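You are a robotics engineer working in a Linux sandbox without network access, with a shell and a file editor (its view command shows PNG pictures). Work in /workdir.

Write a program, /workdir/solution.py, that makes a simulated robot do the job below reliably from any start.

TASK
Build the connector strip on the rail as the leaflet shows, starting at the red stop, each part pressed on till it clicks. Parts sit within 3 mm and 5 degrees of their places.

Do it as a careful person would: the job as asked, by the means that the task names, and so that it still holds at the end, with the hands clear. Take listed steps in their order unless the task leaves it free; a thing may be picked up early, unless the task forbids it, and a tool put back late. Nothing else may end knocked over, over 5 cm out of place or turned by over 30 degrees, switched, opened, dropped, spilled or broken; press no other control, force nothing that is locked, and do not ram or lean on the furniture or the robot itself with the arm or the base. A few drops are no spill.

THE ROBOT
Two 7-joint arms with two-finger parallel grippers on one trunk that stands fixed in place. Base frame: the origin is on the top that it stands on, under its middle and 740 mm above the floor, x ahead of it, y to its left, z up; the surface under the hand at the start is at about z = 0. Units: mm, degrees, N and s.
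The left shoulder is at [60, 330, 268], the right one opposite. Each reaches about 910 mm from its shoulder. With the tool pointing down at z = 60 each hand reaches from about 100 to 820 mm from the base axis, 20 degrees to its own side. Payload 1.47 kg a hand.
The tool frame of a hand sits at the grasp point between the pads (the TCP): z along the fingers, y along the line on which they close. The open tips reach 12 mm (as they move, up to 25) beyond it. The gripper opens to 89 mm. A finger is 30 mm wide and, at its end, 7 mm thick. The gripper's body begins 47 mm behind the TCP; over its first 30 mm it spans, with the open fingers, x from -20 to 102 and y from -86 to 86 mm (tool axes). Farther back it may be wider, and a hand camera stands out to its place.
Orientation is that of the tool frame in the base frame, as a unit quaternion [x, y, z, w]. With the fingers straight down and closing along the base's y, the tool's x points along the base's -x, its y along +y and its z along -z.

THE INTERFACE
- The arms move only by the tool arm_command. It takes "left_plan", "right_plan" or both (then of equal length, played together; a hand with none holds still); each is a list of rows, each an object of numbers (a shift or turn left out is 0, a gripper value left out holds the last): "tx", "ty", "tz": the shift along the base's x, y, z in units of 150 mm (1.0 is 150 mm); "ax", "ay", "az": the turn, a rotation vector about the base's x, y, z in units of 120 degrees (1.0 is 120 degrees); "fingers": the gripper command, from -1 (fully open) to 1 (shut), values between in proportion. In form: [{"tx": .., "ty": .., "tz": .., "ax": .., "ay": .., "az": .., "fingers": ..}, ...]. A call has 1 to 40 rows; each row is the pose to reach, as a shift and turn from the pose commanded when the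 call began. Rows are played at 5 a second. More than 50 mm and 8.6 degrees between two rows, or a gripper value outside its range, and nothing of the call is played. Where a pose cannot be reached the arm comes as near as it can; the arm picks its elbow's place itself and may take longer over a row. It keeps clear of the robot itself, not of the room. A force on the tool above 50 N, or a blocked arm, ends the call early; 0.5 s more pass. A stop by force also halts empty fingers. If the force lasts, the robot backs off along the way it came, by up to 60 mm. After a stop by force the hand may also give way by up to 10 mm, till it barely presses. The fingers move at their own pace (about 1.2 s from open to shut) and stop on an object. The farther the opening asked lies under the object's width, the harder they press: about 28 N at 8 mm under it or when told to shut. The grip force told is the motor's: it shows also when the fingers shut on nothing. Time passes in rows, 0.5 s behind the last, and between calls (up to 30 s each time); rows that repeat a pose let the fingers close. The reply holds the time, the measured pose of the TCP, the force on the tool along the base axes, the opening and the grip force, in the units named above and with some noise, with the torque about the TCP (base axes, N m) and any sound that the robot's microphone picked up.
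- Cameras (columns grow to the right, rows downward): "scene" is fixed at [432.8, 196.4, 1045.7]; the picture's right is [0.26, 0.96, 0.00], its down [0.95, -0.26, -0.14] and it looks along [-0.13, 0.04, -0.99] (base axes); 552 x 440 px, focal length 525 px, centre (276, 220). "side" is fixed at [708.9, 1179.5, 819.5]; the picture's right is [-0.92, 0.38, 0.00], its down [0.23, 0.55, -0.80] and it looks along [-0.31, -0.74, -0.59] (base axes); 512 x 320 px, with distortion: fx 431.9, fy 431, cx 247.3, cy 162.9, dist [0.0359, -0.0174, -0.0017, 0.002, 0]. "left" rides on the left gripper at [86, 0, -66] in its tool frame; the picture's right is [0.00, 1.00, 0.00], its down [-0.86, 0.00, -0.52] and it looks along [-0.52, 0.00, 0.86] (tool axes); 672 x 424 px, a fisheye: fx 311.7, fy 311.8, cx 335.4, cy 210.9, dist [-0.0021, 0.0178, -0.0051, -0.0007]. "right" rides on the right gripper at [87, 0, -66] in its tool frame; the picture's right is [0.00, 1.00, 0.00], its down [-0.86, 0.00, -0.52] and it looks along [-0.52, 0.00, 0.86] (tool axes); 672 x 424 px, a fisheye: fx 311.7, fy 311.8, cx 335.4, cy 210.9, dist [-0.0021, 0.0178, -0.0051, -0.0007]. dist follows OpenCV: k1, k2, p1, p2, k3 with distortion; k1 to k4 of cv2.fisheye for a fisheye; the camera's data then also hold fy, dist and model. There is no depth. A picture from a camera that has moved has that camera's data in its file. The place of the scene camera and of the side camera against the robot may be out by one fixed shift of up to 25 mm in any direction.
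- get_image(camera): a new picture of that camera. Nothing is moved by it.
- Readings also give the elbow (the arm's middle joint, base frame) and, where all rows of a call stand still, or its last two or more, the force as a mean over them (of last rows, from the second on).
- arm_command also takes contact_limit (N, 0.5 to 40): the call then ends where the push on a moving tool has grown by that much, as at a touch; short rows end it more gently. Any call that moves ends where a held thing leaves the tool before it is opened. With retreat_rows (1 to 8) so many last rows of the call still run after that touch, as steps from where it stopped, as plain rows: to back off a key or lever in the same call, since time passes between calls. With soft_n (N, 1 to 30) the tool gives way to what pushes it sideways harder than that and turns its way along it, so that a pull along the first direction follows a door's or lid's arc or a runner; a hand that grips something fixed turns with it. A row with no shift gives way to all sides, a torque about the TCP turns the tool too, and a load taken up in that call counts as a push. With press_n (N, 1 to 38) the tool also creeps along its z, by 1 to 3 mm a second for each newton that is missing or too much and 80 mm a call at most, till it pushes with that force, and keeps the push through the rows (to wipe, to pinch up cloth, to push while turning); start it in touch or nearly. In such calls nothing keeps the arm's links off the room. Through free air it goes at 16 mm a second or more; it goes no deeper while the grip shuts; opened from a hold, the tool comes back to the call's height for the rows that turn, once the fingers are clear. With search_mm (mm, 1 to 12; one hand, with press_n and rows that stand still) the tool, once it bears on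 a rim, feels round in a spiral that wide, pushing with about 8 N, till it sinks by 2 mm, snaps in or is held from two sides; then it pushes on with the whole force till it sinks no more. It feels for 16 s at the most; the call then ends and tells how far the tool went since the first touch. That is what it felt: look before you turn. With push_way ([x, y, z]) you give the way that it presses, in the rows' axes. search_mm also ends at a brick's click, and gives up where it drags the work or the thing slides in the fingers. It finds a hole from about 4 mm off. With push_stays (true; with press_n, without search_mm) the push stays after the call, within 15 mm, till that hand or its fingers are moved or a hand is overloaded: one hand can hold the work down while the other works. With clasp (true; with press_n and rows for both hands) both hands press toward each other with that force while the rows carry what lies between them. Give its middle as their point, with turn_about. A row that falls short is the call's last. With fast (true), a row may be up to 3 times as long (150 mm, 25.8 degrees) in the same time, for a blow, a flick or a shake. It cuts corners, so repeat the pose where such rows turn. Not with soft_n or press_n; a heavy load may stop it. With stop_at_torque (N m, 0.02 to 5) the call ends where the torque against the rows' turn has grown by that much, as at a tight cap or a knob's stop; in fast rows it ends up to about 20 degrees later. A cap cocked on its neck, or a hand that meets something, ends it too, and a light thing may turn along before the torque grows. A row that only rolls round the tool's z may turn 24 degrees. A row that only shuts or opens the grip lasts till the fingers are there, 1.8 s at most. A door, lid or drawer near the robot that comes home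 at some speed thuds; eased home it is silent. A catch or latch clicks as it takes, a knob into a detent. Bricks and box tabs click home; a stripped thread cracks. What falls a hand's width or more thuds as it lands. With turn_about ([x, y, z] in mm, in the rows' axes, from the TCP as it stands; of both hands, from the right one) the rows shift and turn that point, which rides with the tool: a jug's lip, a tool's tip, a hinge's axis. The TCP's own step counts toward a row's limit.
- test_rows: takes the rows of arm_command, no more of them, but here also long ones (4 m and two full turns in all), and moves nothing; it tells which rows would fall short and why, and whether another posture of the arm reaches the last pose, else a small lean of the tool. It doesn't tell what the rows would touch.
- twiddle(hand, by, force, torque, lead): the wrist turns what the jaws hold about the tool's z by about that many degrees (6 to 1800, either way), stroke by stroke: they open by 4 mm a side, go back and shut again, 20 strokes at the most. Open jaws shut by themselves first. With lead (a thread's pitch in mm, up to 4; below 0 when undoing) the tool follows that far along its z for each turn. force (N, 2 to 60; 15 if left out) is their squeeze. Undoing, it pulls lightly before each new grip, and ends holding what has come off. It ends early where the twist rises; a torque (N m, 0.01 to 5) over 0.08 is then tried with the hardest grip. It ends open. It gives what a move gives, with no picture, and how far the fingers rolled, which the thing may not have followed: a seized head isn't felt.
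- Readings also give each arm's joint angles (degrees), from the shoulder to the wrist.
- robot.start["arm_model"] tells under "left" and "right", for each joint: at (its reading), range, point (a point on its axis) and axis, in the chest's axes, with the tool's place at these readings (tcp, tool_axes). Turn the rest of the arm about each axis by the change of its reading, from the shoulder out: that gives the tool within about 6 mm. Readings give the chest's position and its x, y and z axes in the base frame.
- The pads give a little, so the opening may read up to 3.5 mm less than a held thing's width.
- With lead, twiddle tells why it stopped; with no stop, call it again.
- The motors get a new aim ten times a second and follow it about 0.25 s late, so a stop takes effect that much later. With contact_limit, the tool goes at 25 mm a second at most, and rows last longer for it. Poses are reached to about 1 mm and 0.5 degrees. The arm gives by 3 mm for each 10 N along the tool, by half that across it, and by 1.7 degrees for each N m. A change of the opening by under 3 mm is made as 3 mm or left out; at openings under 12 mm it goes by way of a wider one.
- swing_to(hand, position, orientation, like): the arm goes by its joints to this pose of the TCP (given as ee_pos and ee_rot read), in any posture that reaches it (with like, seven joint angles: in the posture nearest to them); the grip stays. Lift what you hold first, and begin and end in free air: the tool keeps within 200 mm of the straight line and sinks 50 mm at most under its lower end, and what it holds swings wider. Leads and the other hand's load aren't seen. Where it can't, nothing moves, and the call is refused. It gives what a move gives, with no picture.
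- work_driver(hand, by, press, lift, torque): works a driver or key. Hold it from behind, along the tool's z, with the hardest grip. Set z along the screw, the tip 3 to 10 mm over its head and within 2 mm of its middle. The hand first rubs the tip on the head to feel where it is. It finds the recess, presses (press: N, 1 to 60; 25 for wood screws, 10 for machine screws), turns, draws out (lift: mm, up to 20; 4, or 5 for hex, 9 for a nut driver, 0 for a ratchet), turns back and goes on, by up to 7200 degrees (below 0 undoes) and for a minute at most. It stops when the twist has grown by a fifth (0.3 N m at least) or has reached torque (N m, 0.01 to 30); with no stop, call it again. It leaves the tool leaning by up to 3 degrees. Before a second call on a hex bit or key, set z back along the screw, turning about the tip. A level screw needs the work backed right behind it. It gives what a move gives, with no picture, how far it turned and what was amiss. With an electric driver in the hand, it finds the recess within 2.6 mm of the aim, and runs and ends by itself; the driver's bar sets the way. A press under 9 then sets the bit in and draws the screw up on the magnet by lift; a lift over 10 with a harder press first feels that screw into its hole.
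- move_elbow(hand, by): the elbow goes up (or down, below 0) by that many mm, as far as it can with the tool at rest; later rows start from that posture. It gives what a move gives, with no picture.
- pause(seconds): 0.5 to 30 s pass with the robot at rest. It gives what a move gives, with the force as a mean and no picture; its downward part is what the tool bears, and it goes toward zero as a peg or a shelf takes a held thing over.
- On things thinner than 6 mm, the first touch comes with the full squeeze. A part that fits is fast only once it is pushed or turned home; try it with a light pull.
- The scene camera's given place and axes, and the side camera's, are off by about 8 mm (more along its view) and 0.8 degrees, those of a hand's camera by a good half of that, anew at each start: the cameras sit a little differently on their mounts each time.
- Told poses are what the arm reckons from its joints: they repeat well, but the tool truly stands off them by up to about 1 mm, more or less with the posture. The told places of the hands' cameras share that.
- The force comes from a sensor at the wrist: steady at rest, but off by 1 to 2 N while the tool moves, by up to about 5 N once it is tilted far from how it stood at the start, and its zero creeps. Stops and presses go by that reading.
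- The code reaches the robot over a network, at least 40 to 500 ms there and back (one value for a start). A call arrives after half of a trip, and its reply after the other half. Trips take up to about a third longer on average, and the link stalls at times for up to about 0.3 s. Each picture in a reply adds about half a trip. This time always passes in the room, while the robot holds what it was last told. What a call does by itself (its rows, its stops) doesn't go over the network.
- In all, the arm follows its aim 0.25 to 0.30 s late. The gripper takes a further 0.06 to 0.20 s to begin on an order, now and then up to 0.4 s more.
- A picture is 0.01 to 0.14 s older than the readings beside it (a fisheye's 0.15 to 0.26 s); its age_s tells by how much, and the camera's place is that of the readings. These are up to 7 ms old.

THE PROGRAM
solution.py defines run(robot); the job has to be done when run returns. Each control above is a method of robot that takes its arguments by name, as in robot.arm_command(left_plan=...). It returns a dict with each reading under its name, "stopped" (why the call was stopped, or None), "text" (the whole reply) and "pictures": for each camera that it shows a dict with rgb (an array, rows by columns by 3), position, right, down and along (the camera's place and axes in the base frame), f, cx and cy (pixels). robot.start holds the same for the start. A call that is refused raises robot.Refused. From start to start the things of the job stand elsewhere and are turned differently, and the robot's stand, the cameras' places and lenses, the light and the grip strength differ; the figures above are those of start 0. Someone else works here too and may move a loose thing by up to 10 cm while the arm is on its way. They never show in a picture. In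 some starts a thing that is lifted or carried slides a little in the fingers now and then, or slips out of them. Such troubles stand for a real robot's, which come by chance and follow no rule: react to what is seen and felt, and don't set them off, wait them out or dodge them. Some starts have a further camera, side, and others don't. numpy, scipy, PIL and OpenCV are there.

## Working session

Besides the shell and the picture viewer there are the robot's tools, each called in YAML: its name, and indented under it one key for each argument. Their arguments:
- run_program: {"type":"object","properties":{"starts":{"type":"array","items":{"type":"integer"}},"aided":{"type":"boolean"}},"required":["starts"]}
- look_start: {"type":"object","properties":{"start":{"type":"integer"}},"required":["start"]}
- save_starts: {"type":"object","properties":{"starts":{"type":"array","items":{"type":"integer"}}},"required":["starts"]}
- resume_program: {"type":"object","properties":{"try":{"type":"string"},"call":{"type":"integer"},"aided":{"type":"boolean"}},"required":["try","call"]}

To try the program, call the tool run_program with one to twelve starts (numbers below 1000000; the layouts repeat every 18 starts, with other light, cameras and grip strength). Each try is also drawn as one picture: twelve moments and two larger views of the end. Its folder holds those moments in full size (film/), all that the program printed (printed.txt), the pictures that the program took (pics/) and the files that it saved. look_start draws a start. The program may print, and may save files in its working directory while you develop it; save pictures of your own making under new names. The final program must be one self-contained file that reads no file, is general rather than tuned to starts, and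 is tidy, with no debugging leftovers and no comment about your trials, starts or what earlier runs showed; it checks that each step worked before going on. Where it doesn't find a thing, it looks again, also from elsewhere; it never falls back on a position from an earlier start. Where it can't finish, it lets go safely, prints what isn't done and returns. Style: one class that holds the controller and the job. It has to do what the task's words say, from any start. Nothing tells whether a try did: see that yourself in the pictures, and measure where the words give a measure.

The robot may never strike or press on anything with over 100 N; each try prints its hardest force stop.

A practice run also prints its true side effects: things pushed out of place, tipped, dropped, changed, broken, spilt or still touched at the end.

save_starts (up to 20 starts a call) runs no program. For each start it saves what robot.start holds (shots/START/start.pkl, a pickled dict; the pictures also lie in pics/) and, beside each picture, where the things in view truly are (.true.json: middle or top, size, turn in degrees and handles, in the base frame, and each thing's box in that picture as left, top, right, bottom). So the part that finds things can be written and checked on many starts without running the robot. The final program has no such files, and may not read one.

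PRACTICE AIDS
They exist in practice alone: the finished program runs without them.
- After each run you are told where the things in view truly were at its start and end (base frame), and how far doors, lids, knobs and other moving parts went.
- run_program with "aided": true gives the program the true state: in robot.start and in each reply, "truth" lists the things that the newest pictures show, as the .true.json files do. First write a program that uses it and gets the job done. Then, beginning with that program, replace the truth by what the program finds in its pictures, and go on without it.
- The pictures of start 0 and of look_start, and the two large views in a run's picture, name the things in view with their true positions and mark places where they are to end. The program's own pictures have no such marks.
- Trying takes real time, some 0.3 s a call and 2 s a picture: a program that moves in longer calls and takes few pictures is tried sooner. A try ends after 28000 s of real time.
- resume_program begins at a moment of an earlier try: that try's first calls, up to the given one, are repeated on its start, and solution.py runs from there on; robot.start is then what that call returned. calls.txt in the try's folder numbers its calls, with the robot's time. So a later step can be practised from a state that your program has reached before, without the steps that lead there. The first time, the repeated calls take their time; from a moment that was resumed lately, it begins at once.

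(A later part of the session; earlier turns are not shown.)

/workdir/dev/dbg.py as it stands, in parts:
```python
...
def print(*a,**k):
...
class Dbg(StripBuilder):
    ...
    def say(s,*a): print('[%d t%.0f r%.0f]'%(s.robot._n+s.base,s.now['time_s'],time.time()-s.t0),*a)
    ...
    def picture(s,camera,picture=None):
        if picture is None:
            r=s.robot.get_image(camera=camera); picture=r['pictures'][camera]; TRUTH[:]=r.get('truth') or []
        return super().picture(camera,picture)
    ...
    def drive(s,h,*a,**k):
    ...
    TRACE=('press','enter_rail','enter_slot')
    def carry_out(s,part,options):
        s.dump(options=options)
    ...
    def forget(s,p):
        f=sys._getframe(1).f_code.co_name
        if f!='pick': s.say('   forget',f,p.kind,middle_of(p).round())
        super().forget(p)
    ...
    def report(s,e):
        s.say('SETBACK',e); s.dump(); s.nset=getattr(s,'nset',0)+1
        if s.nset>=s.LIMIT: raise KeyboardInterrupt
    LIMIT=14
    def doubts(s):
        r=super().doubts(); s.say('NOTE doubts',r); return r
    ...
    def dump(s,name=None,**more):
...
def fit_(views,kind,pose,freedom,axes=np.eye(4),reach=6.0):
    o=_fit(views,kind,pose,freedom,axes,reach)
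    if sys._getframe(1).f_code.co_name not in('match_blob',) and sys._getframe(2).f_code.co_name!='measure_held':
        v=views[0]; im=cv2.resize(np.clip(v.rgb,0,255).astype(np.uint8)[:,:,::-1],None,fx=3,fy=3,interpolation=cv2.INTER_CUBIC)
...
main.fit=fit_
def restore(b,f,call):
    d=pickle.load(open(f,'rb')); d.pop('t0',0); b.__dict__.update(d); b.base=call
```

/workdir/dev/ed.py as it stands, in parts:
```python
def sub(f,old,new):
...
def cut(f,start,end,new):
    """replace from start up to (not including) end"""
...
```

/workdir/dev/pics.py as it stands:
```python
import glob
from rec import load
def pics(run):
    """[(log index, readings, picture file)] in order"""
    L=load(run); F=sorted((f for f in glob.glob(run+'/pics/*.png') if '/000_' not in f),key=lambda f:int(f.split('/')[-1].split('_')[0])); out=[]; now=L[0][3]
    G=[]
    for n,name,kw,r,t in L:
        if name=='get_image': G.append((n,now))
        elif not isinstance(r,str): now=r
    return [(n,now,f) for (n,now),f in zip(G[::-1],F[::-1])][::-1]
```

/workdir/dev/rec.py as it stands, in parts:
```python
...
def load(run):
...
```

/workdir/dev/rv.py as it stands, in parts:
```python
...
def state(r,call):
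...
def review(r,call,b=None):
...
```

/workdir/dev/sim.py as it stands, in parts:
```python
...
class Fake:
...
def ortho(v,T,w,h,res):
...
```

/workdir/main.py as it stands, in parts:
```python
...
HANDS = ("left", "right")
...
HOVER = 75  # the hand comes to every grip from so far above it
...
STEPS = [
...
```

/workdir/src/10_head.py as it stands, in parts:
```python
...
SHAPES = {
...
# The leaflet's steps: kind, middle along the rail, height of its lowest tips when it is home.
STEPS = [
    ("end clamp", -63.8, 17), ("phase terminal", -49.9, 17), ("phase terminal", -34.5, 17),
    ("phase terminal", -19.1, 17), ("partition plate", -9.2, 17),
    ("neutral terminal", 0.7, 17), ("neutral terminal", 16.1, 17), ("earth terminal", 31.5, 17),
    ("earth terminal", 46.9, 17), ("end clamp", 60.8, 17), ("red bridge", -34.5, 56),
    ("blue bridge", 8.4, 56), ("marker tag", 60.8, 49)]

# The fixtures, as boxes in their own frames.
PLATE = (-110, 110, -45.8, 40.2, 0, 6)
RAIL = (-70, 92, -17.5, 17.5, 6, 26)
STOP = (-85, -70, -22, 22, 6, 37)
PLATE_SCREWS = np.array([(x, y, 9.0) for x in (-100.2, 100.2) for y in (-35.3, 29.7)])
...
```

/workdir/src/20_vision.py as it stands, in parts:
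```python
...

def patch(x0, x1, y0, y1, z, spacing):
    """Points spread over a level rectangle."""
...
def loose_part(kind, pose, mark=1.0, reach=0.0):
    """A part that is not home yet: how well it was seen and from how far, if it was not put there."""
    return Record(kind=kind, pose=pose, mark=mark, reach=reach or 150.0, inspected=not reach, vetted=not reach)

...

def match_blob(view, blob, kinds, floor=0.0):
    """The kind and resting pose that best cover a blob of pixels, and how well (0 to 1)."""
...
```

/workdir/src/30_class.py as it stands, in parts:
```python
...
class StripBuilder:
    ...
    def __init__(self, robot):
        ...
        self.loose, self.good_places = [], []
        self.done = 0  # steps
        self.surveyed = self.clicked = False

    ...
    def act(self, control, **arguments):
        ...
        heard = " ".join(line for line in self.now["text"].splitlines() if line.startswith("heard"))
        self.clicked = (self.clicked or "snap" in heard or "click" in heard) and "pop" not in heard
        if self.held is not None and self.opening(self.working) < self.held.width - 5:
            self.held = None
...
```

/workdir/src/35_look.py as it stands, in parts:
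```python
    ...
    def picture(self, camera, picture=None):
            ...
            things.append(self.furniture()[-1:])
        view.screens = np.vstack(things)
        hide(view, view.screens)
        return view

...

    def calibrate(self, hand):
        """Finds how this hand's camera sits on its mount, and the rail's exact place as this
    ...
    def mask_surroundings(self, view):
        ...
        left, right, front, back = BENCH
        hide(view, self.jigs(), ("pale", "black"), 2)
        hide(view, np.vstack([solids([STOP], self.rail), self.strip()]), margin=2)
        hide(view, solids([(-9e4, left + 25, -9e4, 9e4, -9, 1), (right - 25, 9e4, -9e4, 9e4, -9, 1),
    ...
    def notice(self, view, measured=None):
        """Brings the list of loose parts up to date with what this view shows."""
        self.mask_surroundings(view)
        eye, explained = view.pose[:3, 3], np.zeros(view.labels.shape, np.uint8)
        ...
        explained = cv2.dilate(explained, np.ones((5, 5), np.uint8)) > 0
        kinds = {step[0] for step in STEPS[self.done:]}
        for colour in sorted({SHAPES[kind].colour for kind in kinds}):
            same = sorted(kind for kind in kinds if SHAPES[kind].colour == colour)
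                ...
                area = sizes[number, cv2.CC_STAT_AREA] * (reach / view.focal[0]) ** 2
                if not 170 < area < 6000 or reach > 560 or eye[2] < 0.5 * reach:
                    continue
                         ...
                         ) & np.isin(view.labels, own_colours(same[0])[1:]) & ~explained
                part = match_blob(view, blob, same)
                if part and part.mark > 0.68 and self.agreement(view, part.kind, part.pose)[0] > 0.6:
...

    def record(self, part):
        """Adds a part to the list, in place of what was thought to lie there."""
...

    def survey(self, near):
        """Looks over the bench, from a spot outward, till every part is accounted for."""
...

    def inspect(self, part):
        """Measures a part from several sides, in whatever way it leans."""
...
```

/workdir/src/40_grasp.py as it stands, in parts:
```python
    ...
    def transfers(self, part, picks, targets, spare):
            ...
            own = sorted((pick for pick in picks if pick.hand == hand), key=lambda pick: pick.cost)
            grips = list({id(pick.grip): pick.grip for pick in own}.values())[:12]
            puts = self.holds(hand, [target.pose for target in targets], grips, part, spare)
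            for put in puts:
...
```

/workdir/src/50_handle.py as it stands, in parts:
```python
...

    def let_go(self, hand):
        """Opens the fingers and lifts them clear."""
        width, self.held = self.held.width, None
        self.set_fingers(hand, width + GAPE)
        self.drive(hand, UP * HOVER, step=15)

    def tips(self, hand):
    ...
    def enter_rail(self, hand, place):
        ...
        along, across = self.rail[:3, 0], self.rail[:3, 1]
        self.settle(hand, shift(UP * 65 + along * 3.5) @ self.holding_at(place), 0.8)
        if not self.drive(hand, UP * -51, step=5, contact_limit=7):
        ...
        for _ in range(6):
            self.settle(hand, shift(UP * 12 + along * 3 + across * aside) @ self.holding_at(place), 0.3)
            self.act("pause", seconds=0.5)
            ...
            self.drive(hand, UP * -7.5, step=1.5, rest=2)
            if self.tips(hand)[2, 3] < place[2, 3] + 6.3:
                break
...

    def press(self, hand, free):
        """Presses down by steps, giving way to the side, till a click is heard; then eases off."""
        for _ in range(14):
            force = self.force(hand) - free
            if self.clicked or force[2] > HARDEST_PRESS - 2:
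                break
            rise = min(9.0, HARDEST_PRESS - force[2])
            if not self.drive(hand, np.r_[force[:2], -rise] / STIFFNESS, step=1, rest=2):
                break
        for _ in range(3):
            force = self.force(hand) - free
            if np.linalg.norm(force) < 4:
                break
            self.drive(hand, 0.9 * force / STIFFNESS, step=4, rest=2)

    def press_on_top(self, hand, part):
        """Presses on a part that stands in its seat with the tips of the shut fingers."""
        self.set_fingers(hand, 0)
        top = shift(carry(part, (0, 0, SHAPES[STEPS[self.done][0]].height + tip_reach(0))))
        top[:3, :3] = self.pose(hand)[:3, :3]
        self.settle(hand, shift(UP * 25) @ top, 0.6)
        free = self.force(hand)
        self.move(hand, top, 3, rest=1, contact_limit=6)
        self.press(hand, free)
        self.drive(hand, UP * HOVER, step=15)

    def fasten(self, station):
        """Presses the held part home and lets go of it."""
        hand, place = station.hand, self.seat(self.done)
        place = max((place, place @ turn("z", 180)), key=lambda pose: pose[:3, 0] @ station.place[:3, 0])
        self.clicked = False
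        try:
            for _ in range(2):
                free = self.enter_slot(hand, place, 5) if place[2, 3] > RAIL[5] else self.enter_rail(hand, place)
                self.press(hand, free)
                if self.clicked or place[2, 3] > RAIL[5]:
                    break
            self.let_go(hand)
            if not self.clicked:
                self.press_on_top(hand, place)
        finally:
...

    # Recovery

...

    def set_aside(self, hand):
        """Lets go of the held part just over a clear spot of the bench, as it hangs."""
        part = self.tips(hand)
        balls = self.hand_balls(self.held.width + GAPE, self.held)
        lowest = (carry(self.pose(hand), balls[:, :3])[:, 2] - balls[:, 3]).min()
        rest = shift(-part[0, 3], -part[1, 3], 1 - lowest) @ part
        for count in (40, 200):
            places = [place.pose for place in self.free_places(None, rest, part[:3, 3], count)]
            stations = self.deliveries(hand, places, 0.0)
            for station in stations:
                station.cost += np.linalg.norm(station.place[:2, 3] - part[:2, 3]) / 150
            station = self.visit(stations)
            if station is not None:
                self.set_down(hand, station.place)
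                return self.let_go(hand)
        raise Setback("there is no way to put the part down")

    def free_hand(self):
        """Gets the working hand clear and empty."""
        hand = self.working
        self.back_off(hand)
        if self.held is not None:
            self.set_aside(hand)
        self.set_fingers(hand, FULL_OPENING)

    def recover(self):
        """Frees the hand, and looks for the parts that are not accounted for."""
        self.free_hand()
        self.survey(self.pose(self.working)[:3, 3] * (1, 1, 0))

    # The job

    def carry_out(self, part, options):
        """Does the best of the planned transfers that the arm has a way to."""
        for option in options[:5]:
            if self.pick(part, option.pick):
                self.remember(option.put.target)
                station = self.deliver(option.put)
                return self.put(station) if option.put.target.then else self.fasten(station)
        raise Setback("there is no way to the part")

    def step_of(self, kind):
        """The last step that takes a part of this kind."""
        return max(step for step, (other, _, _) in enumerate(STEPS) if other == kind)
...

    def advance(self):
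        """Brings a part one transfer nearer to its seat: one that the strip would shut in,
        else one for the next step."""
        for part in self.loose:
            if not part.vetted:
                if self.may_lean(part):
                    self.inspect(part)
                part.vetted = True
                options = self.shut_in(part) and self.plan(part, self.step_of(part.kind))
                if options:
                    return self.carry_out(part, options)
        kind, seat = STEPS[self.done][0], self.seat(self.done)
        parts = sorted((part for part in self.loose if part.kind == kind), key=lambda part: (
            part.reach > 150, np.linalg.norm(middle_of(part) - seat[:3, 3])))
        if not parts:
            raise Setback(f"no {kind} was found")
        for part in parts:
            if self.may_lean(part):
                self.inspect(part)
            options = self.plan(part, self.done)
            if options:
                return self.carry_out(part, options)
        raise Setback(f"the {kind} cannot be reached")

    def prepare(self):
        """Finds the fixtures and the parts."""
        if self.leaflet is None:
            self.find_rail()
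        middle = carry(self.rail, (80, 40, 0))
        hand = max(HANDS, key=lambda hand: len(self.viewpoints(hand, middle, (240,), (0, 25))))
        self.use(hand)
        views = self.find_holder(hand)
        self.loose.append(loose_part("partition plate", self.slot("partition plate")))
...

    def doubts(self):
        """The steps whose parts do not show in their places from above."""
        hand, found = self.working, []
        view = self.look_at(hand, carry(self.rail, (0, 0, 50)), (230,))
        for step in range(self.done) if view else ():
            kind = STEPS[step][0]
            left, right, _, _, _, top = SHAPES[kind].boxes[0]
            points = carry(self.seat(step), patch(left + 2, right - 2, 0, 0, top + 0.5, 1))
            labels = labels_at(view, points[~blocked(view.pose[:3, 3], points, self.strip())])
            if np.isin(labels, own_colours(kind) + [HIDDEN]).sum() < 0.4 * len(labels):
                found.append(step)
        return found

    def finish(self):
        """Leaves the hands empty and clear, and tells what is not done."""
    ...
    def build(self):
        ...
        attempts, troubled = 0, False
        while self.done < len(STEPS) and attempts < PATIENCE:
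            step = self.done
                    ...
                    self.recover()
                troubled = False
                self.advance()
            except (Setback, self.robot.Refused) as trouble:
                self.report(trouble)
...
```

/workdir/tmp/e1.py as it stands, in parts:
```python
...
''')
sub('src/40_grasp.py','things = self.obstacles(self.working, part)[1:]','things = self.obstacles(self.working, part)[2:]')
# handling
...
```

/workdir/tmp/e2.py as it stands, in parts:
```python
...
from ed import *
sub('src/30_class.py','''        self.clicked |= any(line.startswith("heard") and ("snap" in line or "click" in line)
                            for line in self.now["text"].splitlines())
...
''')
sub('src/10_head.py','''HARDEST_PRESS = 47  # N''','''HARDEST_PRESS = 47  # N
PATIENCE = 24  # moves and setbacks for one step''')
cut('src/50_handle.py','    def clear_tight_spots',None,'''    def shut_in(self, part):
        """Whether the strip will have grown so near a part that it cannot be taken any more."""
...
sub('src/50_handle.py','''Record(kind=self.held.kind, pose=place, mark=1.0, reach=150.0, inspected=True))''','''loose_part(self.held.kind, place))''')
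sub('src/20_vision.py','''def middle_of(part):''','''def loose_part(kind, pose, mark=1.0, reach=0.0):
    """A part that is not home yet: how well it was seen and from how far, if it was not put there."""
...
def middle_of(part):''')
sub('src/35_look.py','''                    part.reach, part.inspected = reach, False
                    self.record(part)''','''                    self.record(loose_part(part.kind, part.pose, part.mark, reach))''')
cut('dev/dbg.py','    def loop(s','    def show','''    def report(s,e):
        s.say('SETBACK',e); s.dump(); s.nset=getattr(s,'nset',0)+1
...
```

View /workdir/tmp/a.png

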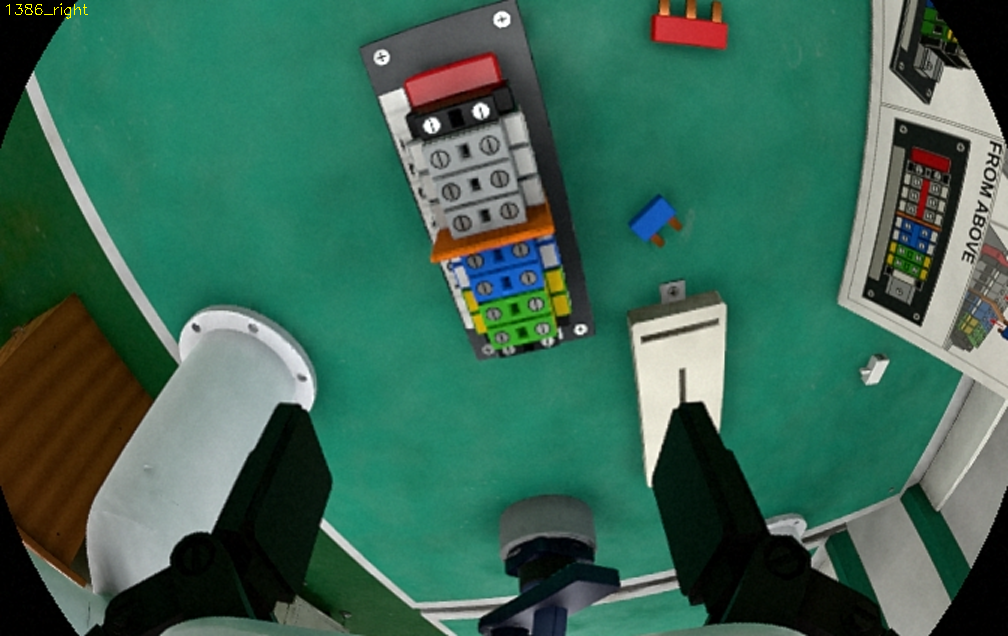

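```bash
cd /workdir; cat runs/025_*/trace.txt | grep -o "heard: [a-z, ]*" | sort | uniq -c; cat > tmp/d2.py <<'E'
import sys; sys.path[:0]=['/workdir/dev']
from rv import *
from rec import load
def at(run,call):
    b=state(run,call); L=load('runs/'+run); b.now=[r for n,_,_,r,_ in L if n<=call and not isinstance(r,str) and 'left_ee_pos' in r][-1]
    for k,v in vars(StripBuilder(Fake(0))).items():
        if k not in vars(b): setattr(b,k,v)
    return b
E
cat > tmp/d3.py <<'E'
from d2 import *
b=at('025_start56',885); p=[p for p in b.loose if p.kind=='red bridge'][0]
G=handling_grips(p.kind); S=[g for g in G if g.stands]
print(len(G),len(S)); print(p.pose.round(2))
for w in (None,p):
    print([ (h,len(b.holds(h,[p.pose],S,w))) for h in HANDS])
o=b.options[0]; print(o.put.target.pose.round(2), o.put.target.hand)
for g in S:
    T=p.pose@g.tool
    print(g.tool[:3,2].round(2),g.tool[:3,3].round(1),[round(float(b.hand_room(shift(0,0,z)@T,g.width+GAPE,b.obstacles('right',p))),2) for z in (0,7.5)])
E
cd tmp; python -c "
import os,sys; os.chdir('/workdir'); sys.path.insert(0,'tmp'); exec(open('tmp/d3.py').read())"
```

```text
      1 heard: pop
     61 heard: snap
60 4
[[  0.53   0.    -0.85 437.22]
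 [ -0.85   0.    -0.53 186.78]
 [  0.     1.     0.     4.  ]
 [  0.     0.     0.     1.  ]]
[('left', 2), ('right', 3)]
[('left', 2), ('right', 3)]
[[  0.53   0.    -0.85 437.22]
 [ -0.85   0.    -0.53 186.78]
 [  0.     1.     0.     4.  ]
 [  0.     0.     0.     1.  ]] right
[ 0.   -0.34 -0.94] [ 0.  19.8 35.3] [-8.37, -0.87]
[ 0.   -0.42 -0.91] [ 0.  21.2 35.7] [1.6, 9.1]
[ 0.   -0.5  -0.87] [ 0.  22.4 35.9] [2.48, 9.98]
[ 0.   -0.97 -0.26] [ 0.  24.3 18.8] [3.29, 10.79]
```

```bash
cd /workdir; cat > tmp/e3.py <<'E'
import sys; sys.path.insert(0,'/workdir/dev')
from ed import *
cut('src/10_head.py','STEPS = [','# The fixtures','''STEPS = [
    ("end clamp", -63.8, 19), ("phase terminal", -49.9, 19), ("phase terminal", -34.5, 19),
    ("phase terminal", -19.1, 19), ("partition plate", -9.2, 19),
    ("neutral terminal", 0.7, 19), ("neutral terminal", 16.1, 19), ("earth terminal", 31.5, 19),
    ("earth terminal", 46.9, 19), ("end clamp", 60.8, 19), ("red bridge", -34.5, 58.4),
    ("blue bridge", 8.4, 58.4), ("marker tag", 60.8, 51.4)]

''')
sub('src/10_head.py','''STOP = (-85''','''SCALE = (-82, 82, -45.8, -24, 0, 6.5)  # the white strip on the plate
STOP = (-85''')
# vision
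sub('src/20_vision.py','''def patch(x0''','''def discount_holder(view, holder):
    """Counts the holder's beige as bench, so that pale parts, a little bluer, show on it."""
    pixels = np.argwhere(view.labels == COLOURS.index("pale"))[:, ::-1]
    on_it = blocked(view.pose[:3, 3], on_level(view, pixels, 0), solids([HOLDER], holder), 2)
    columns, rows = pixels[on_it].T
    if len(rows) > 300:
        logs = np.log(cv2.GaussianBlur(view.rgb, (0, 0), 1.0)[rows, columns] + 8)
        blueness = logs[:, 2] - logs[:, 0]
        beige = np.clip((np.percentile(blueness, 30) + 0.06 - blueness) / 0.05, 0, 1)
        view.shares[:2, rows, columns] += np.outer((1, -1), beige * view.shares[1, rows, columns])
        view.labels[rows, columns] = view.shares[:, rows, columns].argmax(0)


def patch(x0''')
cut('src/20_vision.py','def match_blob(',None,'''def come_to_rest(kind, pose):
    """A measured pose, made square with the bench if it nearly is, and not sunk into it."""
    middle, up = shift(carry(pose, (0, 0, SHAPES[kind].height / 2))), pose[2, :3]
    face = np.abs(up).argmax()
    if abs(up[face]) > 0.998:
        tilt = np.degrees(np.cross(pose[:3, face] * np.sign(up[face]), UP))
        pose = middle @ nudge(np.r_[0, 0, 0, tilt]) @ np.linalg.inv(middle) @ pose
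    lowest = carry(pose, corners(SHAPES[kind].boxes))[..., 2].min()
    return shift(0, 0, -lowest * (lowest < 2)) @ pose


def window_on(view, blob, margin):
    """The part of a view round a blob of pixels."""
    rows, columns = np.nonzero(blob)
    origin = np.maximum([columns.min() - margin, rows.min() - margin], 0)
    box = np.s_[origin[1]:rows.max() + margin, origin[0]:columns.max() + margin]
    return Record(view=view, origin=origin, blob=blob[box], shown=view.labels[box] != HIDDEN,
                  centre=np.array([columns.mean(), rows.mean()]))


def overlap(window, kind, pose):
    """How well a part at this pose covers the window's blob, from 0 to 1."""
    mask = silhouette(window.view, kind, pose, window.origin, window.blob.shape)
    common, shown = np.count_nonzero(mask & window.blob), np.count_nonzero(mask & window.shown)
    return common / (np.count_nonzero(window.blob) - common + 0.7 * shown + 0.3 * np.count_nonzero(mask))


def match_blob(window, kinds):
    """The kind and resting pose that best explain a blob, with a mark from 0 to 1."""
    view, guesses = window.view, []
    for kind in kinds:
        for way, rest in enumerate(resting_poses(kind)):
            spot = on_level(view, window.centre, carry(rest, (0, 0, SHAPES[kind].height / 2))[2])
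            for yaw in range(0, 180 if way > 1 else 360, 15):
                pose = shift(*spot[:2]) @ turn("z", yaw) @ rest
                mask = silhouette(view, kind, pose, window.origin, window.blob.shape) & window.shown
                if mask.any():
                    centre = np.argwhere(mask).mean(0)[::-1] + window.origin
                    pose = shift(spot - on_level(view, centre, spot[2])) @ pose
                    guesses.append((overlap(window, kind, pose) - 0.03 * (way > 0), way, kind, pose))
    results = []
    for _, way, kind, pose in sorted(guesses, key=lambda guess: -guess[0])[:6]:
        pose, support = fit([view], kind, pose, (8, 8, 0, 0, 0, 15))
        mark = 0.65 * overlap(window, kind, pose) + 0.35 * support - 0.03 * (way > 0)
        results.append(Record(kind=kind, pose=pose, mark=mark))
    return max(results, key=lambda part: part.mark, default=None)


def meeting_point(windows):
    """The point nearest to the lines of sight through the blobs' centres."""
    ways = np.array([rays(window.view, window.centre) for window in windows])
    across = np.eye(3) - ways[:, :, None] * ways[:, None]
    eyes = np.array([window.view.pose[:3, 3] for window in windows])
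    return np.linalg.lstsq(across.sum(0), np.einsum("nab,nb->a", across, eyes), rcond=None)[0]


def match_windows(windows, kinds, guesses, random):
    """The kind and pose, however it leans, that best explain a blob seen from several sides."""
    def covering(kind, pose):
        return Record(kind=kind, pose=pose, mark=np.mean([overlap(each, kind, pose) for each in windows]))

    centre = meeting_point(windows)
    turns = Rotation.from_quat(random.normal(size=(800, 4))).as_rotvec(degrees=True)
    tumbled = [covering(kind, nudge(np.r_[centre, angles]) @ shift(0, 0, -SHAPES[kind].height / 2))
               for kind in kinds for angles in turns]
    results = [covering(guess.kind, guess.pose) for guess in guesses]
    for part in results + sorted(tumbled, key=lambda part: -part.mark)[:10]:
        for size in np.geomspace(5, 1, 70):
            middle = shift(middle_of(part))
            moved = middle @ nudge(random.normal(0, size, 6) * (1, 1, 1, 2.5, 2.5, 2.5)) @ np.linalg.inv(middle)
            part = max(part, covering(part.kind, moved @ part.pose), key=lambda part: part.mark)
        results.append(part)
    views = [window.view for window in windows]
    for part in results:
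        pose, support = fit(views, part.kind, part.pose, (5, 5, 5, 12, 12, 12), reach=4)
        part.pose, part.mark = pose, 0.6 * covering(part.kind, pose).mark + 0.4 * support
    return max(results, key=lambda part: part.mark)
''')
# grips
open('/workdir/src/25_grips.py','a').write('''

def rescue_grips(kind, pose):
    """Grips across any two faces of a part, however it lies, that come down on it steeply."""
    boxes, down, grips = SHAPES[kind].boxes.reshape(-1, 3, 2), -pose[2, :3], []
    for axis in np.flatnonzero(np.abs(down) < 0.7):
        across = np.eye(3)[axis]
        plane = np.delete(np.eye(3), axis, 0)
        faces = [patch(*np.delete(box, axis, 0).ravel(), 0, 1.5)[:, :2] @ plane for box in boxes]
        ends = np.repeat(boxes[:, axis], [len(face) for face in faces], 0)
        plumb = down * (1 - across) / np.linalg.norm(down * (1 - across))
        for lean, side in itertools.product((0, 20, -20, 40, -40, 55, -55), (1, -1)):
            way = carry(turn(across, lean), plumb)
            tool = frame(np.cross(side * across, way), way)
            x, _, z = (np.vstack(faces) @ tool[:3, :3]).T
            for aside, depth in itertools.product(x.mean() + np.array([0, 9, -9, 18, -18]), (3, 6, 10, 15, 21)):
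                beside = np.abs(x - aside) < 15
                if not beside.any():
                    continue
                tips = z[beside].min() + depth
                touched = ends[beside & (z < tips)]
                low, high = touched.min(), touched.max()
                area = min((touched[:, 0] == low).sum(), (touched[:, 1] == high).sum())
                if area >= 8:
                    grip = shift(across * (low + high) / 2) @ tool @ shift(aside, 0, tips - tip_reach(high - low))
                    grips.append(Record(tool=grip, width=high - low, cost=40 / area + abs(lean) / 30))
    return grips
''')
sub('src/30_class.py','''        self.clicked = (self.clicked or "snap" in heard or "click" in heard) and "pop" not in heard
''','''        self.clicked |= "snap" in heard or "click" in heard
        self.popped += "pop" in heard
''')
sub('src/30_class.py','''        self.done = 0  # steps
''','''        self.done = self.popped = 0  # steps, and parts that were heard to come off again
''')
# looking
sub('src/35_look.py','''        view.screens = np.vstack(things)
        hide(view, view.screens)
''','''        if self.holder is not None:
            discount_holder(view, self.rail @ self.holder)
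        view.screens = np.vstack(things)
        hide(view, view.screens)
''')
sub('src/35_look.py','''        hide(view, self.jigs(), ("pale", "black"), 2)
        hide(view, np.vstack([solids([STOP]''','''        holder, (x0, x1, y0, y1, _, top) = self.rail @ self.holder, HOLDER
        screws = np.repeat(PLATE_SCREWS, 2, axis=1) + (-4, 4, -4, 4, -3, 0)
        hide(view, solids([RAIL, SCALE, *screws], self.rail), ("pale",), 2)
        hide(view, solids([PLATE, RAIL], self.rail), ("black",), 2)
        walls = [(x0, x1, y, y, 0, top) for y in (y0, y1)] + [(x, x, y0, y1, 0, top) for x in (x0, x1)]
        lugs = [(x1, HOLDER_LUGS[1], *HOLDER_LUGS[2:]), (HOLDER_LUGS[0], x0, *HOLDER_LUGS[2:])]
        slots = [(along - length / 2, along + length / 2, -width / 2, width / 2, top - 1, top)
                 for along, length, width, *_ in (form.slot for form in SHAPES.values() if form.slot)]
        hide(view, solids(walls + lugs, holder), ("pale", "black"), 2.5, (x0 + 3, x1 - 3, y0 + 3, y1 - 3))
        hide(view, solids(slots, holder), ("black",), 2)
        hide(view, np.vstack([solids([STOP]''')
E
python - <<'E'
import cv2,sys
sys.path.insert(0,'/workdir/dev')
from rv import *
b,v=review('025_start54',20,state('025_start54',100))
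im=ortho(v,b.rail@shift(0,0,6),240,110,0.25)
for x in range(-110,111,10): cv2.line(im,(int((x+120)*4),0),(int((x+120)*4),8 if x%50 else 18),(0,0,255),1)
for y in range(-50,51,10): cv2.line(im,(0,int((55-y)*4)),(10 if y else 25,int((55-y)*4)),(0,0,255),1)
cv2.imwrite('tmp/a.png',im)
E
```

```text
(no output)
```

View /workdir/tmp/a.png

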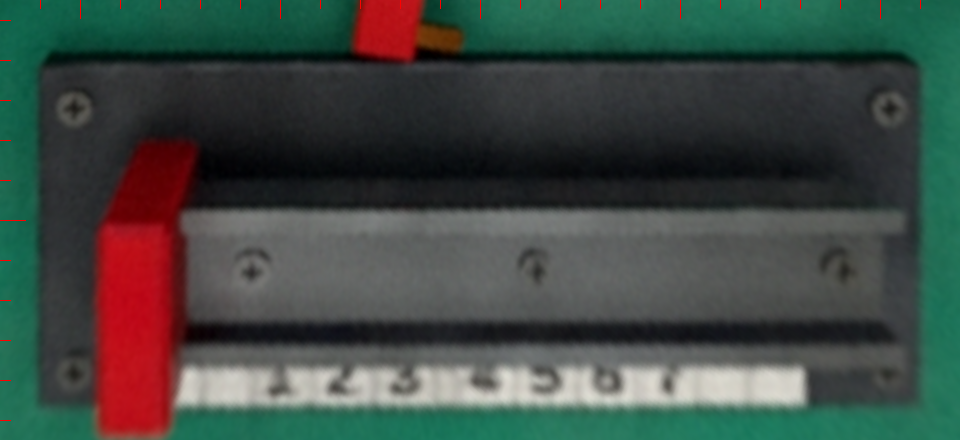

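```bash
cd /workdir; python - <<'E'
s=open('tmp/e3.py').read()
a=s.index("        walls = [(x0"); b=s.index("        slots = [(along")
s=s[:a]+s[b:]
s=s.replace('''        hide(view, solids(walls + lugs, holder), ("pale", "black"), 2.5, (x0 + 3, x1 - 3, y0 + 3, y1 - 3))
''','''        hide(view, solids([HOLDER, HOLDER_LUGS], holder), ("pale", "black"), 2.5,
             solids([(x0 + 3, x1 - 3, y0 + 3, y1 - 3, top, top + 0.1)], holder))
''')
a=s.index("def discount_holder"); b=s.index("def patch(x0''')")
s=s[:a]+'''def discount(view, things, weights, least, colour):
    """Counts a fixture's own pale tone as another colour. What stands out from that tone, by a
    weighted sum of the logarithms of red, green and blue, is left pale."""
    pale, other = COLOURS.index("pale"), COLOURS.index(colour)
    pixels = np.argwhere(np.isin(view.labels, (pale, COLOURS.index("black"))))[:, ::-1]
    columns, rows = pixels[blocked(view.pose[:3, 3], on_level(view, pixels, 0), things, 2)].T
    if len(rows) > 300:
        tones = np.log(cv2.GaussianBlur(view.rgb, (0, 0), 1.0)[rows, columns] + 8) @ weights
        own = np.clip(1.25 - 0.75 * (tones - np.percentile(tones, 35)) / least, 0, 1)
        view.shares[[[other], [pale]], rows, columns] += np.outer((1, -1), own * view.shares[pale, rows, columns])
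        view.labels[rows, columns] = view.shares[:, rows, columns].argmax(0)


'''+s[b:]
s=s.replace('''            discount_holder(view, self.rail @ self.holder)
''','''            discount(view, solids([HOLDER], self.rail @ self.holder), (-1, 0, 1), 0.035, "mat")
            discount(view, solids([PLATE], self.rail), (0, 1, 0), 0.55, "black")
''')
s+='''
sub('src/20_vision.py',\'\'\'def hide(view, things, colours=None, margin=0.0):
    """Marks what shows the solids instead of the bench as hidden, in these colours or in all."""\'\'\',\'\'\'def hide(view, things, colours=None, margin=0.0, unless=NOTHING):
    """Marks what shows the solids instead of the bench as hidden, in these colours or in all."""\'\'\')
sub('src/20_vision.py','    hit = blocked(view.pose[:3, 3], points, things, margin)\\n','    hit = blocked(view.pose[:3, 3], points, things, margin) & ~blocked(view.pose[:3, 3], points, unless)\\n')
'''
open('tmp/e3.py','w').write(s)
E
python tmp/e3.py
cat > tmp/e4.py <<'E'
import sys; sys.path.insert(0,'/workdir/dev')
from ed import *
sub('src/35_look.py','''        """Brings the list of loose parts up to date with what this view shows."""
''','''        """Brings the list of loose parts up to date with what this view shows; returns what
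        may be a part but lies in no usual way."""
''')
sub('src/35_look.py','''        kinds = {step[0] for step in STEPS[self.done:]}
        for colour''','''        kinds, suspects = {step[0] for step in STEPS[self.done:]}, []
        for colour''')
sub('src/35_look.py','if not 170 < area < 6000','if not 120 < area < 7000')
cut('src/35_look.py','                part = match_blob(view, blob, same)','    def record','''                part = match_blob(window_on(view, blob, 25), same)
                if part is None:
                    continue
                part = loose_part(part.kind, part.pose, part.mark, reach)
                if part.mark > 0.68 and self.agreement(view, part.kind, part.pose)[0] > 0.6:
                    self.record(part)
                else:
                    suspects.append(part)
        return suspects

''')
cut('src/35_look.py','    def survey(self',None,'''    def look_over(self, target, ranges, slants):
        """A view of a spot through the camera of a hand that gets there, or None."""
        for hand in sorted(HANDS, key=lambda hand: hand != self.working):
            if self.viewpoints(hand, target, ranges, slants):
                self.use(hand)
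                view = self.look_at(hand, target, ranges, slants)
                if view is not None:
                    return view
        return None

    def survey(self, near, suspects=()):
        """Looks over the bench, from a spot outward, till every part is accounted for."""
        cells = carry(self.rail, patch(-500, 500, -260, 400, 0, 55))
        cells = cells[distance(cells + UP * 10, np.vstack([self.furniture(), self.trunk()])) > 12]
        suspects, followed = list(suspects), []
        for ranges, slants in (((340,), (0, 22)), ((230,), (20, 40))):
            unseen = np.ones(len(cells), bool)
            while self.wanted() and unseen.any():
                cell = (np.linalg.norm(cells - near, axis=1) + 1e6 * ~unseen).argmin()
                gaps = np.linalg.norm(cells - cells[cell], axis=1)
                crowd = unseen & (gaps < 170)
                view = self.look_over(cells[crowd].mean(0) if crowd.sum() > 3 else cells[cell], ranges, slants)
                unseen &= gaps > 60
                if view is not None:
                    suspects = self.notice(view) + suspects
                    around = cells[:, None] + rim(0, 0, 0, 0, 8, 30, 1)
                    clear = in_picture(view, project(view, around)).all(1)
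                    clear &= ~blocked(view.pose[:3, 3], around, view.screens).any(1)
                    unseen &= ~(clear & (np.linalg.norm(cells - view.pose[:3, 3], axis=1) < 1.35 * ranges[0]))
                self.surveyed |= not unseen.any()
                if self.surveyed:
                    self.follow_up(suspects, followed, near)
        self.surveyed = True

    def follow_up(self, suspects, followed, near):
        """Inspects those of the suspects that could be a missing part, the nearest first."""
        for suspect in sorted(suspects, key=lambda part: np.linalg.norm(middle_of(part) - near) - 200 * part.mark):
            colour, spot = SHAPES[suspect.kind].colour, middle_of(suspect)
            kinds = sorted({kind for kind in self.wanted() if SHAPES[kind].colour == colour})
            known = [middle_of(part) for part in self.loose if SHAPES[part.kind].colour == colour]
            if kinds and all(np.linalg.norm(spot - other) > 30 for other in followed + known):
                followed.append(spot)
                self.inspect(suspect, kinds)

    def screened(self, view, part):
        """The view, told what else may stand in front of a part."""
        screens = np.vstack([view.screens, self.jigs(), self.strip(), self.others(part)])
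        return Record(**{**vars(view), "screens": screens})

    def is_unsure(self, part):
        """Whether a part was seen poorly, or is so near something else that it may rest on it."""
        things = np.vstack([self.jigs(), self.strip(), self.trunk(), self.furniture(), self.others(part)])
        return not part.inspected and (
            part.mark < 0.76 or distance(carry(part.pose, EDGES[part.kind][0]), things).min() < 3)

    def windows_on(self, views, part):
        """For each view: the pixels of a part's colours round it that no other part explains."""
        spot, pixels = middle_of(part), np.moveaxis(np.indices(views[0].labels.shape)[::-1], 0, -1)
        alike = [other for other in self.loose if other is not part
                 and set(own_colours(other.kind)) & set(own_colours(part.kind))]
        for view in views:
            self.mask_surroundings(view)
            for other in alike:
                view.labels[cv2.dilate(silhouette(view, other.kind, other.pose).astype(np.uint8), None) > 0] = HIDDEN
        for radius in (62, 48):
            windows = []
            for view in views:
                near = np.linalg.norm(np.cross(rays(view, pixels), spot - view.pose[:3, 3]), axis=-1) < radius
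                blob = (near & np.isin(view.labels, own_colours(part.kind))).astype(np.uint8)
                blob = cv2.morphologyEx(blob, cv2.MORPH_OPEN, np.ones((3, 3), np.uint8)) > 0
                if blob.sum() > 80:
                    windows.append(window_on(self.screened(view, part), blob, 70))
            if len(windows) < 2:
                return []
            spot = meeting_point(windows)
        return windows

    def inspect(self, part, kinds):
        """Measures a part, or what may be one of these kinds, from several sides; puts what
        is found on the list in its place."""
        part.inspected, sight = True, (middle_of(part), (165, 210), (0, 20, 40))
        counts = {hand: len(self.viewpoints(hand, *sight)) for hand in HANDS}
        hand = max(HANDS, key=lambda hand: min(counts[hand], 25) + 8 * (hand == self.working))
        if counts[hand] < 2:
            return
        self.use(hand)
        views = list(itertools.islice(self.views_around(hand, *sight), 4))
        if len(views) < 2:
            return
        windows = self.windows_on(views, part)
        found = windows and match_windows(windows, kinds, [part] * (part.kind in kinds), self.random)
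        self.forget(part)
        if found and found.mark > 0.55:
            self.record(loose_part(found.kind, come_to_rest(found.kind, found.pose), found.mark))
''')
sub('src/20_vision.py','''inspected=not reach, vetted=not reach)''','''inspected=not reach, vetted=False)''')
sub('src/20_vision.py','''how well it was seen and from how far, if it was not put there."""''','''how well it was seen, and from how far unless its pose is sure."""''')
sub('src/40_grasp.py','''            grips = list({id(pick.grip): pick.grip for pick in own}.values())[:12]
''','''            grips = [grip for grip in {id(pick.grip): pick.grip for pick in own}.values()
                     if any((target.pose @ grip.tool)[2, 2] < -0.2 for target in targets)][:14]
''')
# handling
sub('src/50_handle.py','''    def let_go(self, hand):
        """Opens the fingers and lifts them clear."""
        width, self.held = self.held.width, None
        self.set_fingers(hand, width + GAPE)
        self.drive(hand, UP * HOVER, step=15)
''','''    def let_go(self, hand, aside=np.zeros(3)):
        """Opens the fingers and lifts them clear, after a step aside if one is given."""
        width, self.held = self.held.width, None
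        self.set_fingers(hand, width + GAPE)
        if aside.any():
            self.drive(hand, aside + UP * 2, step=2, rest=1)
        self.drive(hand, UP * HOVER, step=15)
''')
sub('src/50_handle.py','shift(UP * 65 + along * 3.5)','shift(UP * 63 + along * 3.5)')
sub('src/50_handle.py','shift(UP * 12 + along * 3 +','shift(UP * 10 + along * 3 +')
sub('src/50_handle.py','place[2, 3] + 6.3:','place[2, 3] + 4.3:')
cut('src/50_handle.py','    def press(self','    # Recovery','''    def press(self, hand, free):
        """Presses down by steps, giving way to the side, till a click is heard; then eases off."""
        floor = self.pose(hand)[2, 3] - 10
        for _ in range(14):
            force = self.force(hand) - free
            if self.clicked or force[2] > HARDEST_PRESS - 2 or self.pose(hand)[2, 3] < floor:
                break
            rise = min(9.0, HARDEST_PRESS - force[2])
            if not self.drive(hand, np.r_[force[:2], -rise] / STIFFNESS, step=1, rest=2):
                break
        for _ in range(3):
            load = self.force(hand)[2] - free[2]
            if load < 3:
                break
            self.drive(hand, UP * load / STIFFNESS[2], step=4, rest=2)

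    def press_on_top(self, step):
        """Presses with the tips of the shut fingers on what stands in a step's seat; true if it clicks."""
        kind = STEPS[step][0]
        tools = [grip.tool for grip in seating_grips(kind)]
        for tool in tools:
            tool[2, 3] = SHAPES[kind].height + tip_reach(0) + 7
        self.clicked = False
        for hand in sorted(HANDS, key=lambda hand: hand != self.working):
            stations = self.stations(hand, self.seat(step) @ tools, UP * HOVER, 0.0, self.obstacles(hand))
            if not stations:
                continue
            self.use(hand)
            self.set_fingers(hand, 0)
            station = self.visit(stations)
            if station is None:
                continue
            goal = self.seat(step) @ tools[station.index]
            self.settle(hand, shift(UP * 40) @ goal, 0.6)
            if self.move(hand, goal, 5, rest=2, contact_limit=6):
                self.press(hand, self.force(hand))
            self.drive(hand, UP * HOVER, step=15)
            break
        return self.clicked

    def fasten(self, station):
        """Presses the held part home and lets go of it."""
        hand, place, kind = station.hand, self.seat(self.done), self.held.kind
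        place = max((place, place @ turn("z", 180)), key=lambda pose: pose[:3, 0] @ station.place[:3, 0])
        plugged, self.clicked = place[2, 3] > RAIL[5], False
        try:
            for _ in range(1 if plugged else 2):
                if not self.clicked:
                    self.press(hand, self.enter_slot(hand, place, 5) if plugged else self.enter_rail(hand, place))
            self.let_go(hand, 3 * self.rail[:3, 0])
            if not (self.clicked or self.press_on_top(self.done)):
                self.loose.append(loose_part(kind, shift(UP) @ place, 0.5, 200.0))
                raise Setback("the part did not click")
        finally:
            self.done += self.clicked

''')
sub('src/50_handle.py','floor = self.pose(hand)[2, 3] - 10','floor = self.pose(hand)[2, 3] - 12')
cut('src/50_handle.py','    def set_aside','    def free_hand','''    def set_aside(self, hand):
        """Lets go of the held part just over a clear spot of the bench: upright if it hangs so
        and can stand, else turned so that it comes to lie flat."""
        held, rests = self.held, []
        balls = self.hand_balls(held.width + GAPE, held)
        for heading, tilt in [(0, 0), *itertools.product(range(0, 360, 45), (15, 30, 45, 58))]:
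            tool = turn("z", heading) @ turn("x", 180 - tilt) @ turn("z", -heading)
            part = tool @ held.pose
            lowest = (carry(tool, balls[:, :3])[:, 2] - balls[:, 3]).min()
            rest = shift(-part[0, 3], -part[1, 3], 1 - lowest) @ part
            stands = rest[2, 2] > 0.998 and SHAPES[held.kind].slot is None
            fall = carry(rest, corners(SHAPES[held.kind].boxes))[..., 2].min()
            rests.append((6 * (1 - max(abs(rest[2, 1]), stands)) + fall / 4 + tilt / 30, rest))
        spot = self.tips(hand)[:3, 3]
        for _, rest in sorted(rests, key=lambda pair: pair[0])[:12]:
            places = [place.pose for place in self.free_places(None, rest, spot, 80)]
            stations = self.deliveries(hand, places, 0.0)
            for station in stations:
                station.cost += np.linalg.norm(station.place[:2, 3] - spot[:2]) / 150
            station = self.visit(stations)
            if station is not None:
                self.set_down(hand, station.place)
                return self.let_go(hand)
        raise Setback("there is no way to put the part down")

    def rescue(self, part):
        """Takes a part in any way that it can be had and lays it on a clear spot; false if
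        there is none."""
        picks = self.picks(part, handling_grips(part.kind) + rescue_grips(part.kind, part.pose))
        picks.sort(key=lambda pick: pick.cost + self.hand_cost(pick.hand, self.working))
        if not any(self.pick(part, pick) for pick in picks[:5]):
            return False
        self.recover()
        return True

    def press_again(self):
        """Presses on the parts, the last one first, till those that came off have clicked again."""
        for step in reversed(range(self.done)):
            self.popped -= self.popped and self.press_on_top(step)
        self.popped = 0

''')
sub('src/50_handle.py','''        self.free_hand()
        self.survey(self.pose(self.working)[:3, 3] * (1, 1, 0))
''','''        self.free_hand()
        spot, kind = self.pose(self.working)[:3, 3] * (1, 1, 0), STEPS[self.done][0]
        places = [self.seat(self.done)] + ([self.slot(kind)] if SHAPES[kind].slot else [])
        self.survey(spot, [loose_part(kind, shift(UP) @ place, 0.0, 200.0) for place in places
                           if np.linalg.norm(place[:2, 3] - spot[:2]) < 70])
''')
cut('src/50_handle.py','    def carry_out','    def step_of','''    def carry_out(self, part, options):
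        """Does the best of the planned transfers that the arm has a way to; false if there is none."""
        for option in options[:5]:
            if self.pick(part, option.pick):
                self.remember(option.put.target)
                finish = self.put if option.put.target.then else self.fasten
                finish(self.deliver(option.put))
                return True
        return False

''')
cut('src/50_handle.py','    def advance','    def prepare','''    def advance(self):
        """Brings a part one transfer nearer to its seat: one that the strip would shut in,
        else one for the next step."""
        for part in self.loose:
            if self.is_unsure(part):
                self.inspect(part, [part.kind])
                return self.survey(middle_of(part) * (1, 1, 0)) or self.advance()
        for part in self.loose:
            if not part.vetted:
                part.vetted = True
                if self.shut_in(part) and (self.carry_out(part, self.plan(part, self.step_of(part.kind)))
                                           or self.rescue(part)):
                    return
        kind, seat = STEPS[self.done][0], self.seat(self.done)
        parts = sorted((part for part in self.loose if part.kind == kind), key=lambda part: (
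            part.reach > 150, np.linalg.norm(middle_of(part) - seat[:3, 3])))
        if not parts:
            raise Setback(f"no {kind} was found")
        for part in parts:
            if (np.abs(carry(np.linalg.inv(seat), part.pose[:3, 3])) < (2.5, 2.5, 5)).all() and part.pose[2, 2] > 0.99:
                if self.press_on_top(self.done):
                    self.done += 1
                    return self.forget(part)
        if any(self.carry_out(part, self.plan(part, self.done)) for part in parts):
            return
        in_the_way = [other for other in self.loose if other.kind != kind and any(
            np.linalg.norm(middle_of(other) - middle_of(part)) < 75 for part in parts)]
        if not any(self.rescue(part) for part in parts + in_the_way):
            parts[0].inspected, parts[0].mark = False, 0.5
            raise Setback(f"the {kind} cannot be reached")

''')
cut('src/50_handle.py','    def doubts','    def finish','''    def doubts(self):
        """The steps whose parts do not show in their places from above."""
        view, found = self.look_over(carry(self.rail, (0, 0, 50)), (230,), (0,)), []
        for step in range(self.done) if view else ():
            form = SHAPES[STEPS[step][0]]
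            half = form.boxes[form.boxes[:, 5].argmax(), 1] - 1
            points = carry(self.seat(step), patch(-half, half, -1, 1, form.height + 0.5, 1))
            labels = labels_at(view, points[~blocked(view.pose[:3, 3], points, self.strip(), 0.4)])
            if np.isin(labels, own_colours(STEPS[step][0]) + [HIDDEN]).sum() < 0.25 * len(labels) - 3:
                found.append(step)
        return found

''')
sub('src/50_handle.py','''        while self.done < len(STEPS) and attempts < PATIENCE:''','''        while (self.done < len(STEPS) or self.popped) and attempts < PATIENCE:''')
sub('src/50_handle.py','''                troubled = False
                self.advance()
''','''                troubled = False
                self.press_again() if self.popped else self.advance()
''')
sub('src/50_handle.py','''        spot, kind = self.pose(self.working)[:3, 3] * (1, 1, 0), STEPS[self.done][0]
''','''        if not self.wanted():
            return
        spot, kind = self.pose(self.working)[:3, 3] * (1, 1, 0), STEPS[self.done][0]
''')
cut('dev/dbg.py','    def inspect(s','    def calibrate','''    def inspect(s,part,kinds):
        s.dump(part=part,kinds=kinds); s.say('NOTE inspect',part.kind,middle_of(part).round(),'mark %.2f'%part.mark); super().inspect(part,kinds)
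    def rescue(s,part):
        s.dump(part=part); s.say('NOTE rescue',part.kind,middle_of(part).round(),'up',part.pose[2,:3].round(2)); return super().rescue(part)
    def press_on_top(s,step):
        r=super().press_on_top(step); s.say('NOTE press_on_top',step,r); return r
''')
sub('dev/dbg.py',"        if s.nset>=s.LIMIT: raise KeyboardInterrupt","        s.last=getattr(s,'last',[])+[(s.done,str(e))]\n        if s.nset>=s.LIMIT or s.last[-3:]==s.last[-1:]*3 and 'slipped' not in str(e): raise KeyboardInterrupt")
sub('dev/dbg.py',"LIMIT=14","LIMIT=30")
sub('dev/dbg.py',"if f!='pick':","if f not in('pick','inspect'):")
sub('dev/dbg.py',"not in('match_blob',)","not in('match_blob','match_windows')")
sub('dev/dbg.py','def restore(','''_mw=main.match_windows
def mw(W,kinds,g,r):
    o=_mw(W,kinds,g,r); err=''; m=middle_of(o); ims=[]
    if TRUTH: err='err %s'%(m-min(TRUTH,key=lambda t:np.linalg.norm(np.array(t['centre'])-m))['centre']).round(1)
    for w in W:
        v=w.view; im=np.clip(v.rgb,0,255).astype(np.uint8)[:,:,::-1]; im=cv2.resize(im,None,fx=2,fy=2)
        for p in project(v,carry(o.pose,outline(v,o.kind,o.pose)[0])): cv2.circle(im,tuple(np.rint(p*2).astype(int).tolist()),1,(255,0,255),-1)
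        c=np.clip((project(v,m)*2).astype(int),0,np.array(im.shape[1::-1])); im=cv2.copyMakeBorder(im,150,150,150,150,0); ims.append(im[c[1]:c[1]+300,c[0]:c[0]+300])
    n=len(FITLOG); FITLOG.append(0); cv2.imwrite('fit%03d.jpg'%n,np.hstack(ims))
    print('[%d] inspected fit%03d'%(CALL[0],n),o.kind,m.round(1),'up',o.pose[2,:3].round(2),'mark %.2f'%o.mark,err); return o
main.match_windows=mw; CALL=[0]
def restore(''')
sub('dev/dbg.py',"        if picture is None:\n","        CALL[0]=s.robot._n+s.base\n        if picture is None:\n")
E
python tmp/e4.py; python dev/mk.py; python -c "import main"; python tmp/t7.py 2 9 | tail -32 | cut -c1-150
```

```text
layout 2 13
   end c [447. 468.] | stand l 60>30 c9.9 1+0s | seat l 0>0 c4.1 0+0s
   phase [569. 405.] | stand l 30>60 c9.5 1+0s | seat l 0>0 c3.9 0+0s
   phase [367. 183.] | stand r 30>60 c5.5 1+0s | seat r 0>0 c2.6 0+0s
   phase [502. 257.] | stand r 30>60 c7.7 1+0s | seat r 0>0 c2.6 0+0s
   parti [267.  65.] | seat r 0>0 c2.1 0+0s
   neutr [136. 153.] | lay r 0>0 c10.9 2+0s | stand r 60>30 c7.3 1+0s | seat r 0>0 c2.4 0+0s
   neutr [199. 231.] | lay r 15>15 c11.1 2+0s | stand r 60>30 c7.3 1+0s | seat r 0>0 c2.3 0+0s
   earth [205. 348.] | stand l 60>30 c7.6 1+0s | seat r 0>0 c1.8 0+0s
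   earth [  53. -135.] | lay l 0>0 c11.7 2+0s | stand l 60>30 c7.9 1+0s | seat r 0>0 c2.0 0+0s
   end c [299. 318.] | lay r 0>0 c12.8 1+0s | stand r 60>30 c8.9 1+0s | seat r 0>0 c2.5 0+0s
   red b [313.  18.] | lay r 0>0 c11.8 1+0s | stand r 60>30 c8.4 0+0s | seat r 0>0 c3.0 0+0s
   blue  [316. 111.] | lay r 15>15 c15.1 1+0s | stand l 65>25 c9.0 0+0s | seat l 0>0 c4.6 0+0s
   marke [ 321. -148.] | lay l 0>0 c14.6 2+0s | stand l 30>60 c10.4 0+0s | seat l 0>0 c4.9 0+0s
  time 26 legs 111 picks 32
layout 9 13
   end c [475. 431.] | stand l 30>60 c8.4 1+0s | seat l 0>0 c4.3 0+0s
   phase [441. 197.] | stand l 30>60 c8.0 1+0s | seat r 0>0 c1.8 0+0s
   phase [520. 384.] | stand l 30>60 c6.8 1+0s | seat r 0>0 c1.9 0+0s
   phase [562. 256.] | stand l 30>60 c6.8 1+0s | seat l 0>0 c4.4 0+0s
   parti [267.  65.] | seat r 0>0 c2.0 0+0s
   neutr [109. 210.] | stand l 30>60 c8.0 1+0s | seat r 0>0 c1.6 0+0s
   neutr [368. 362.] | stand l 30>60 c7.2 1+0s | seat r 0>0 c1.7 0+0s
   earth [341. 104.] | stand r 30>60 c7.5 1+0s | seat r 0>0 c2.8 0+0s
   earth [104.  59.] | lay r 15>15 c10.4 2+0s | stand r 60>30 c8.1 1+0s | seat r 0>0 c2.0 0+0s
   end c [ 27. 166.] | stand r 30>60 c11.1 1+1s | seat r 0>0 c3.0 0+0s
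   red b [ 89. -55.] NOPLAN
   blue  [207. 306.] | stand l 65>25 c11.8 0+0s | seat l 0>0 c4.6 0+0s
   marke [273. -61.] | lay l 15>15 c15.4 2+0s | stand l 60>30 c11.5 0+0s | seat l 0>0 c4.5 0+0s
  time 18 legs 87 picks 25
```

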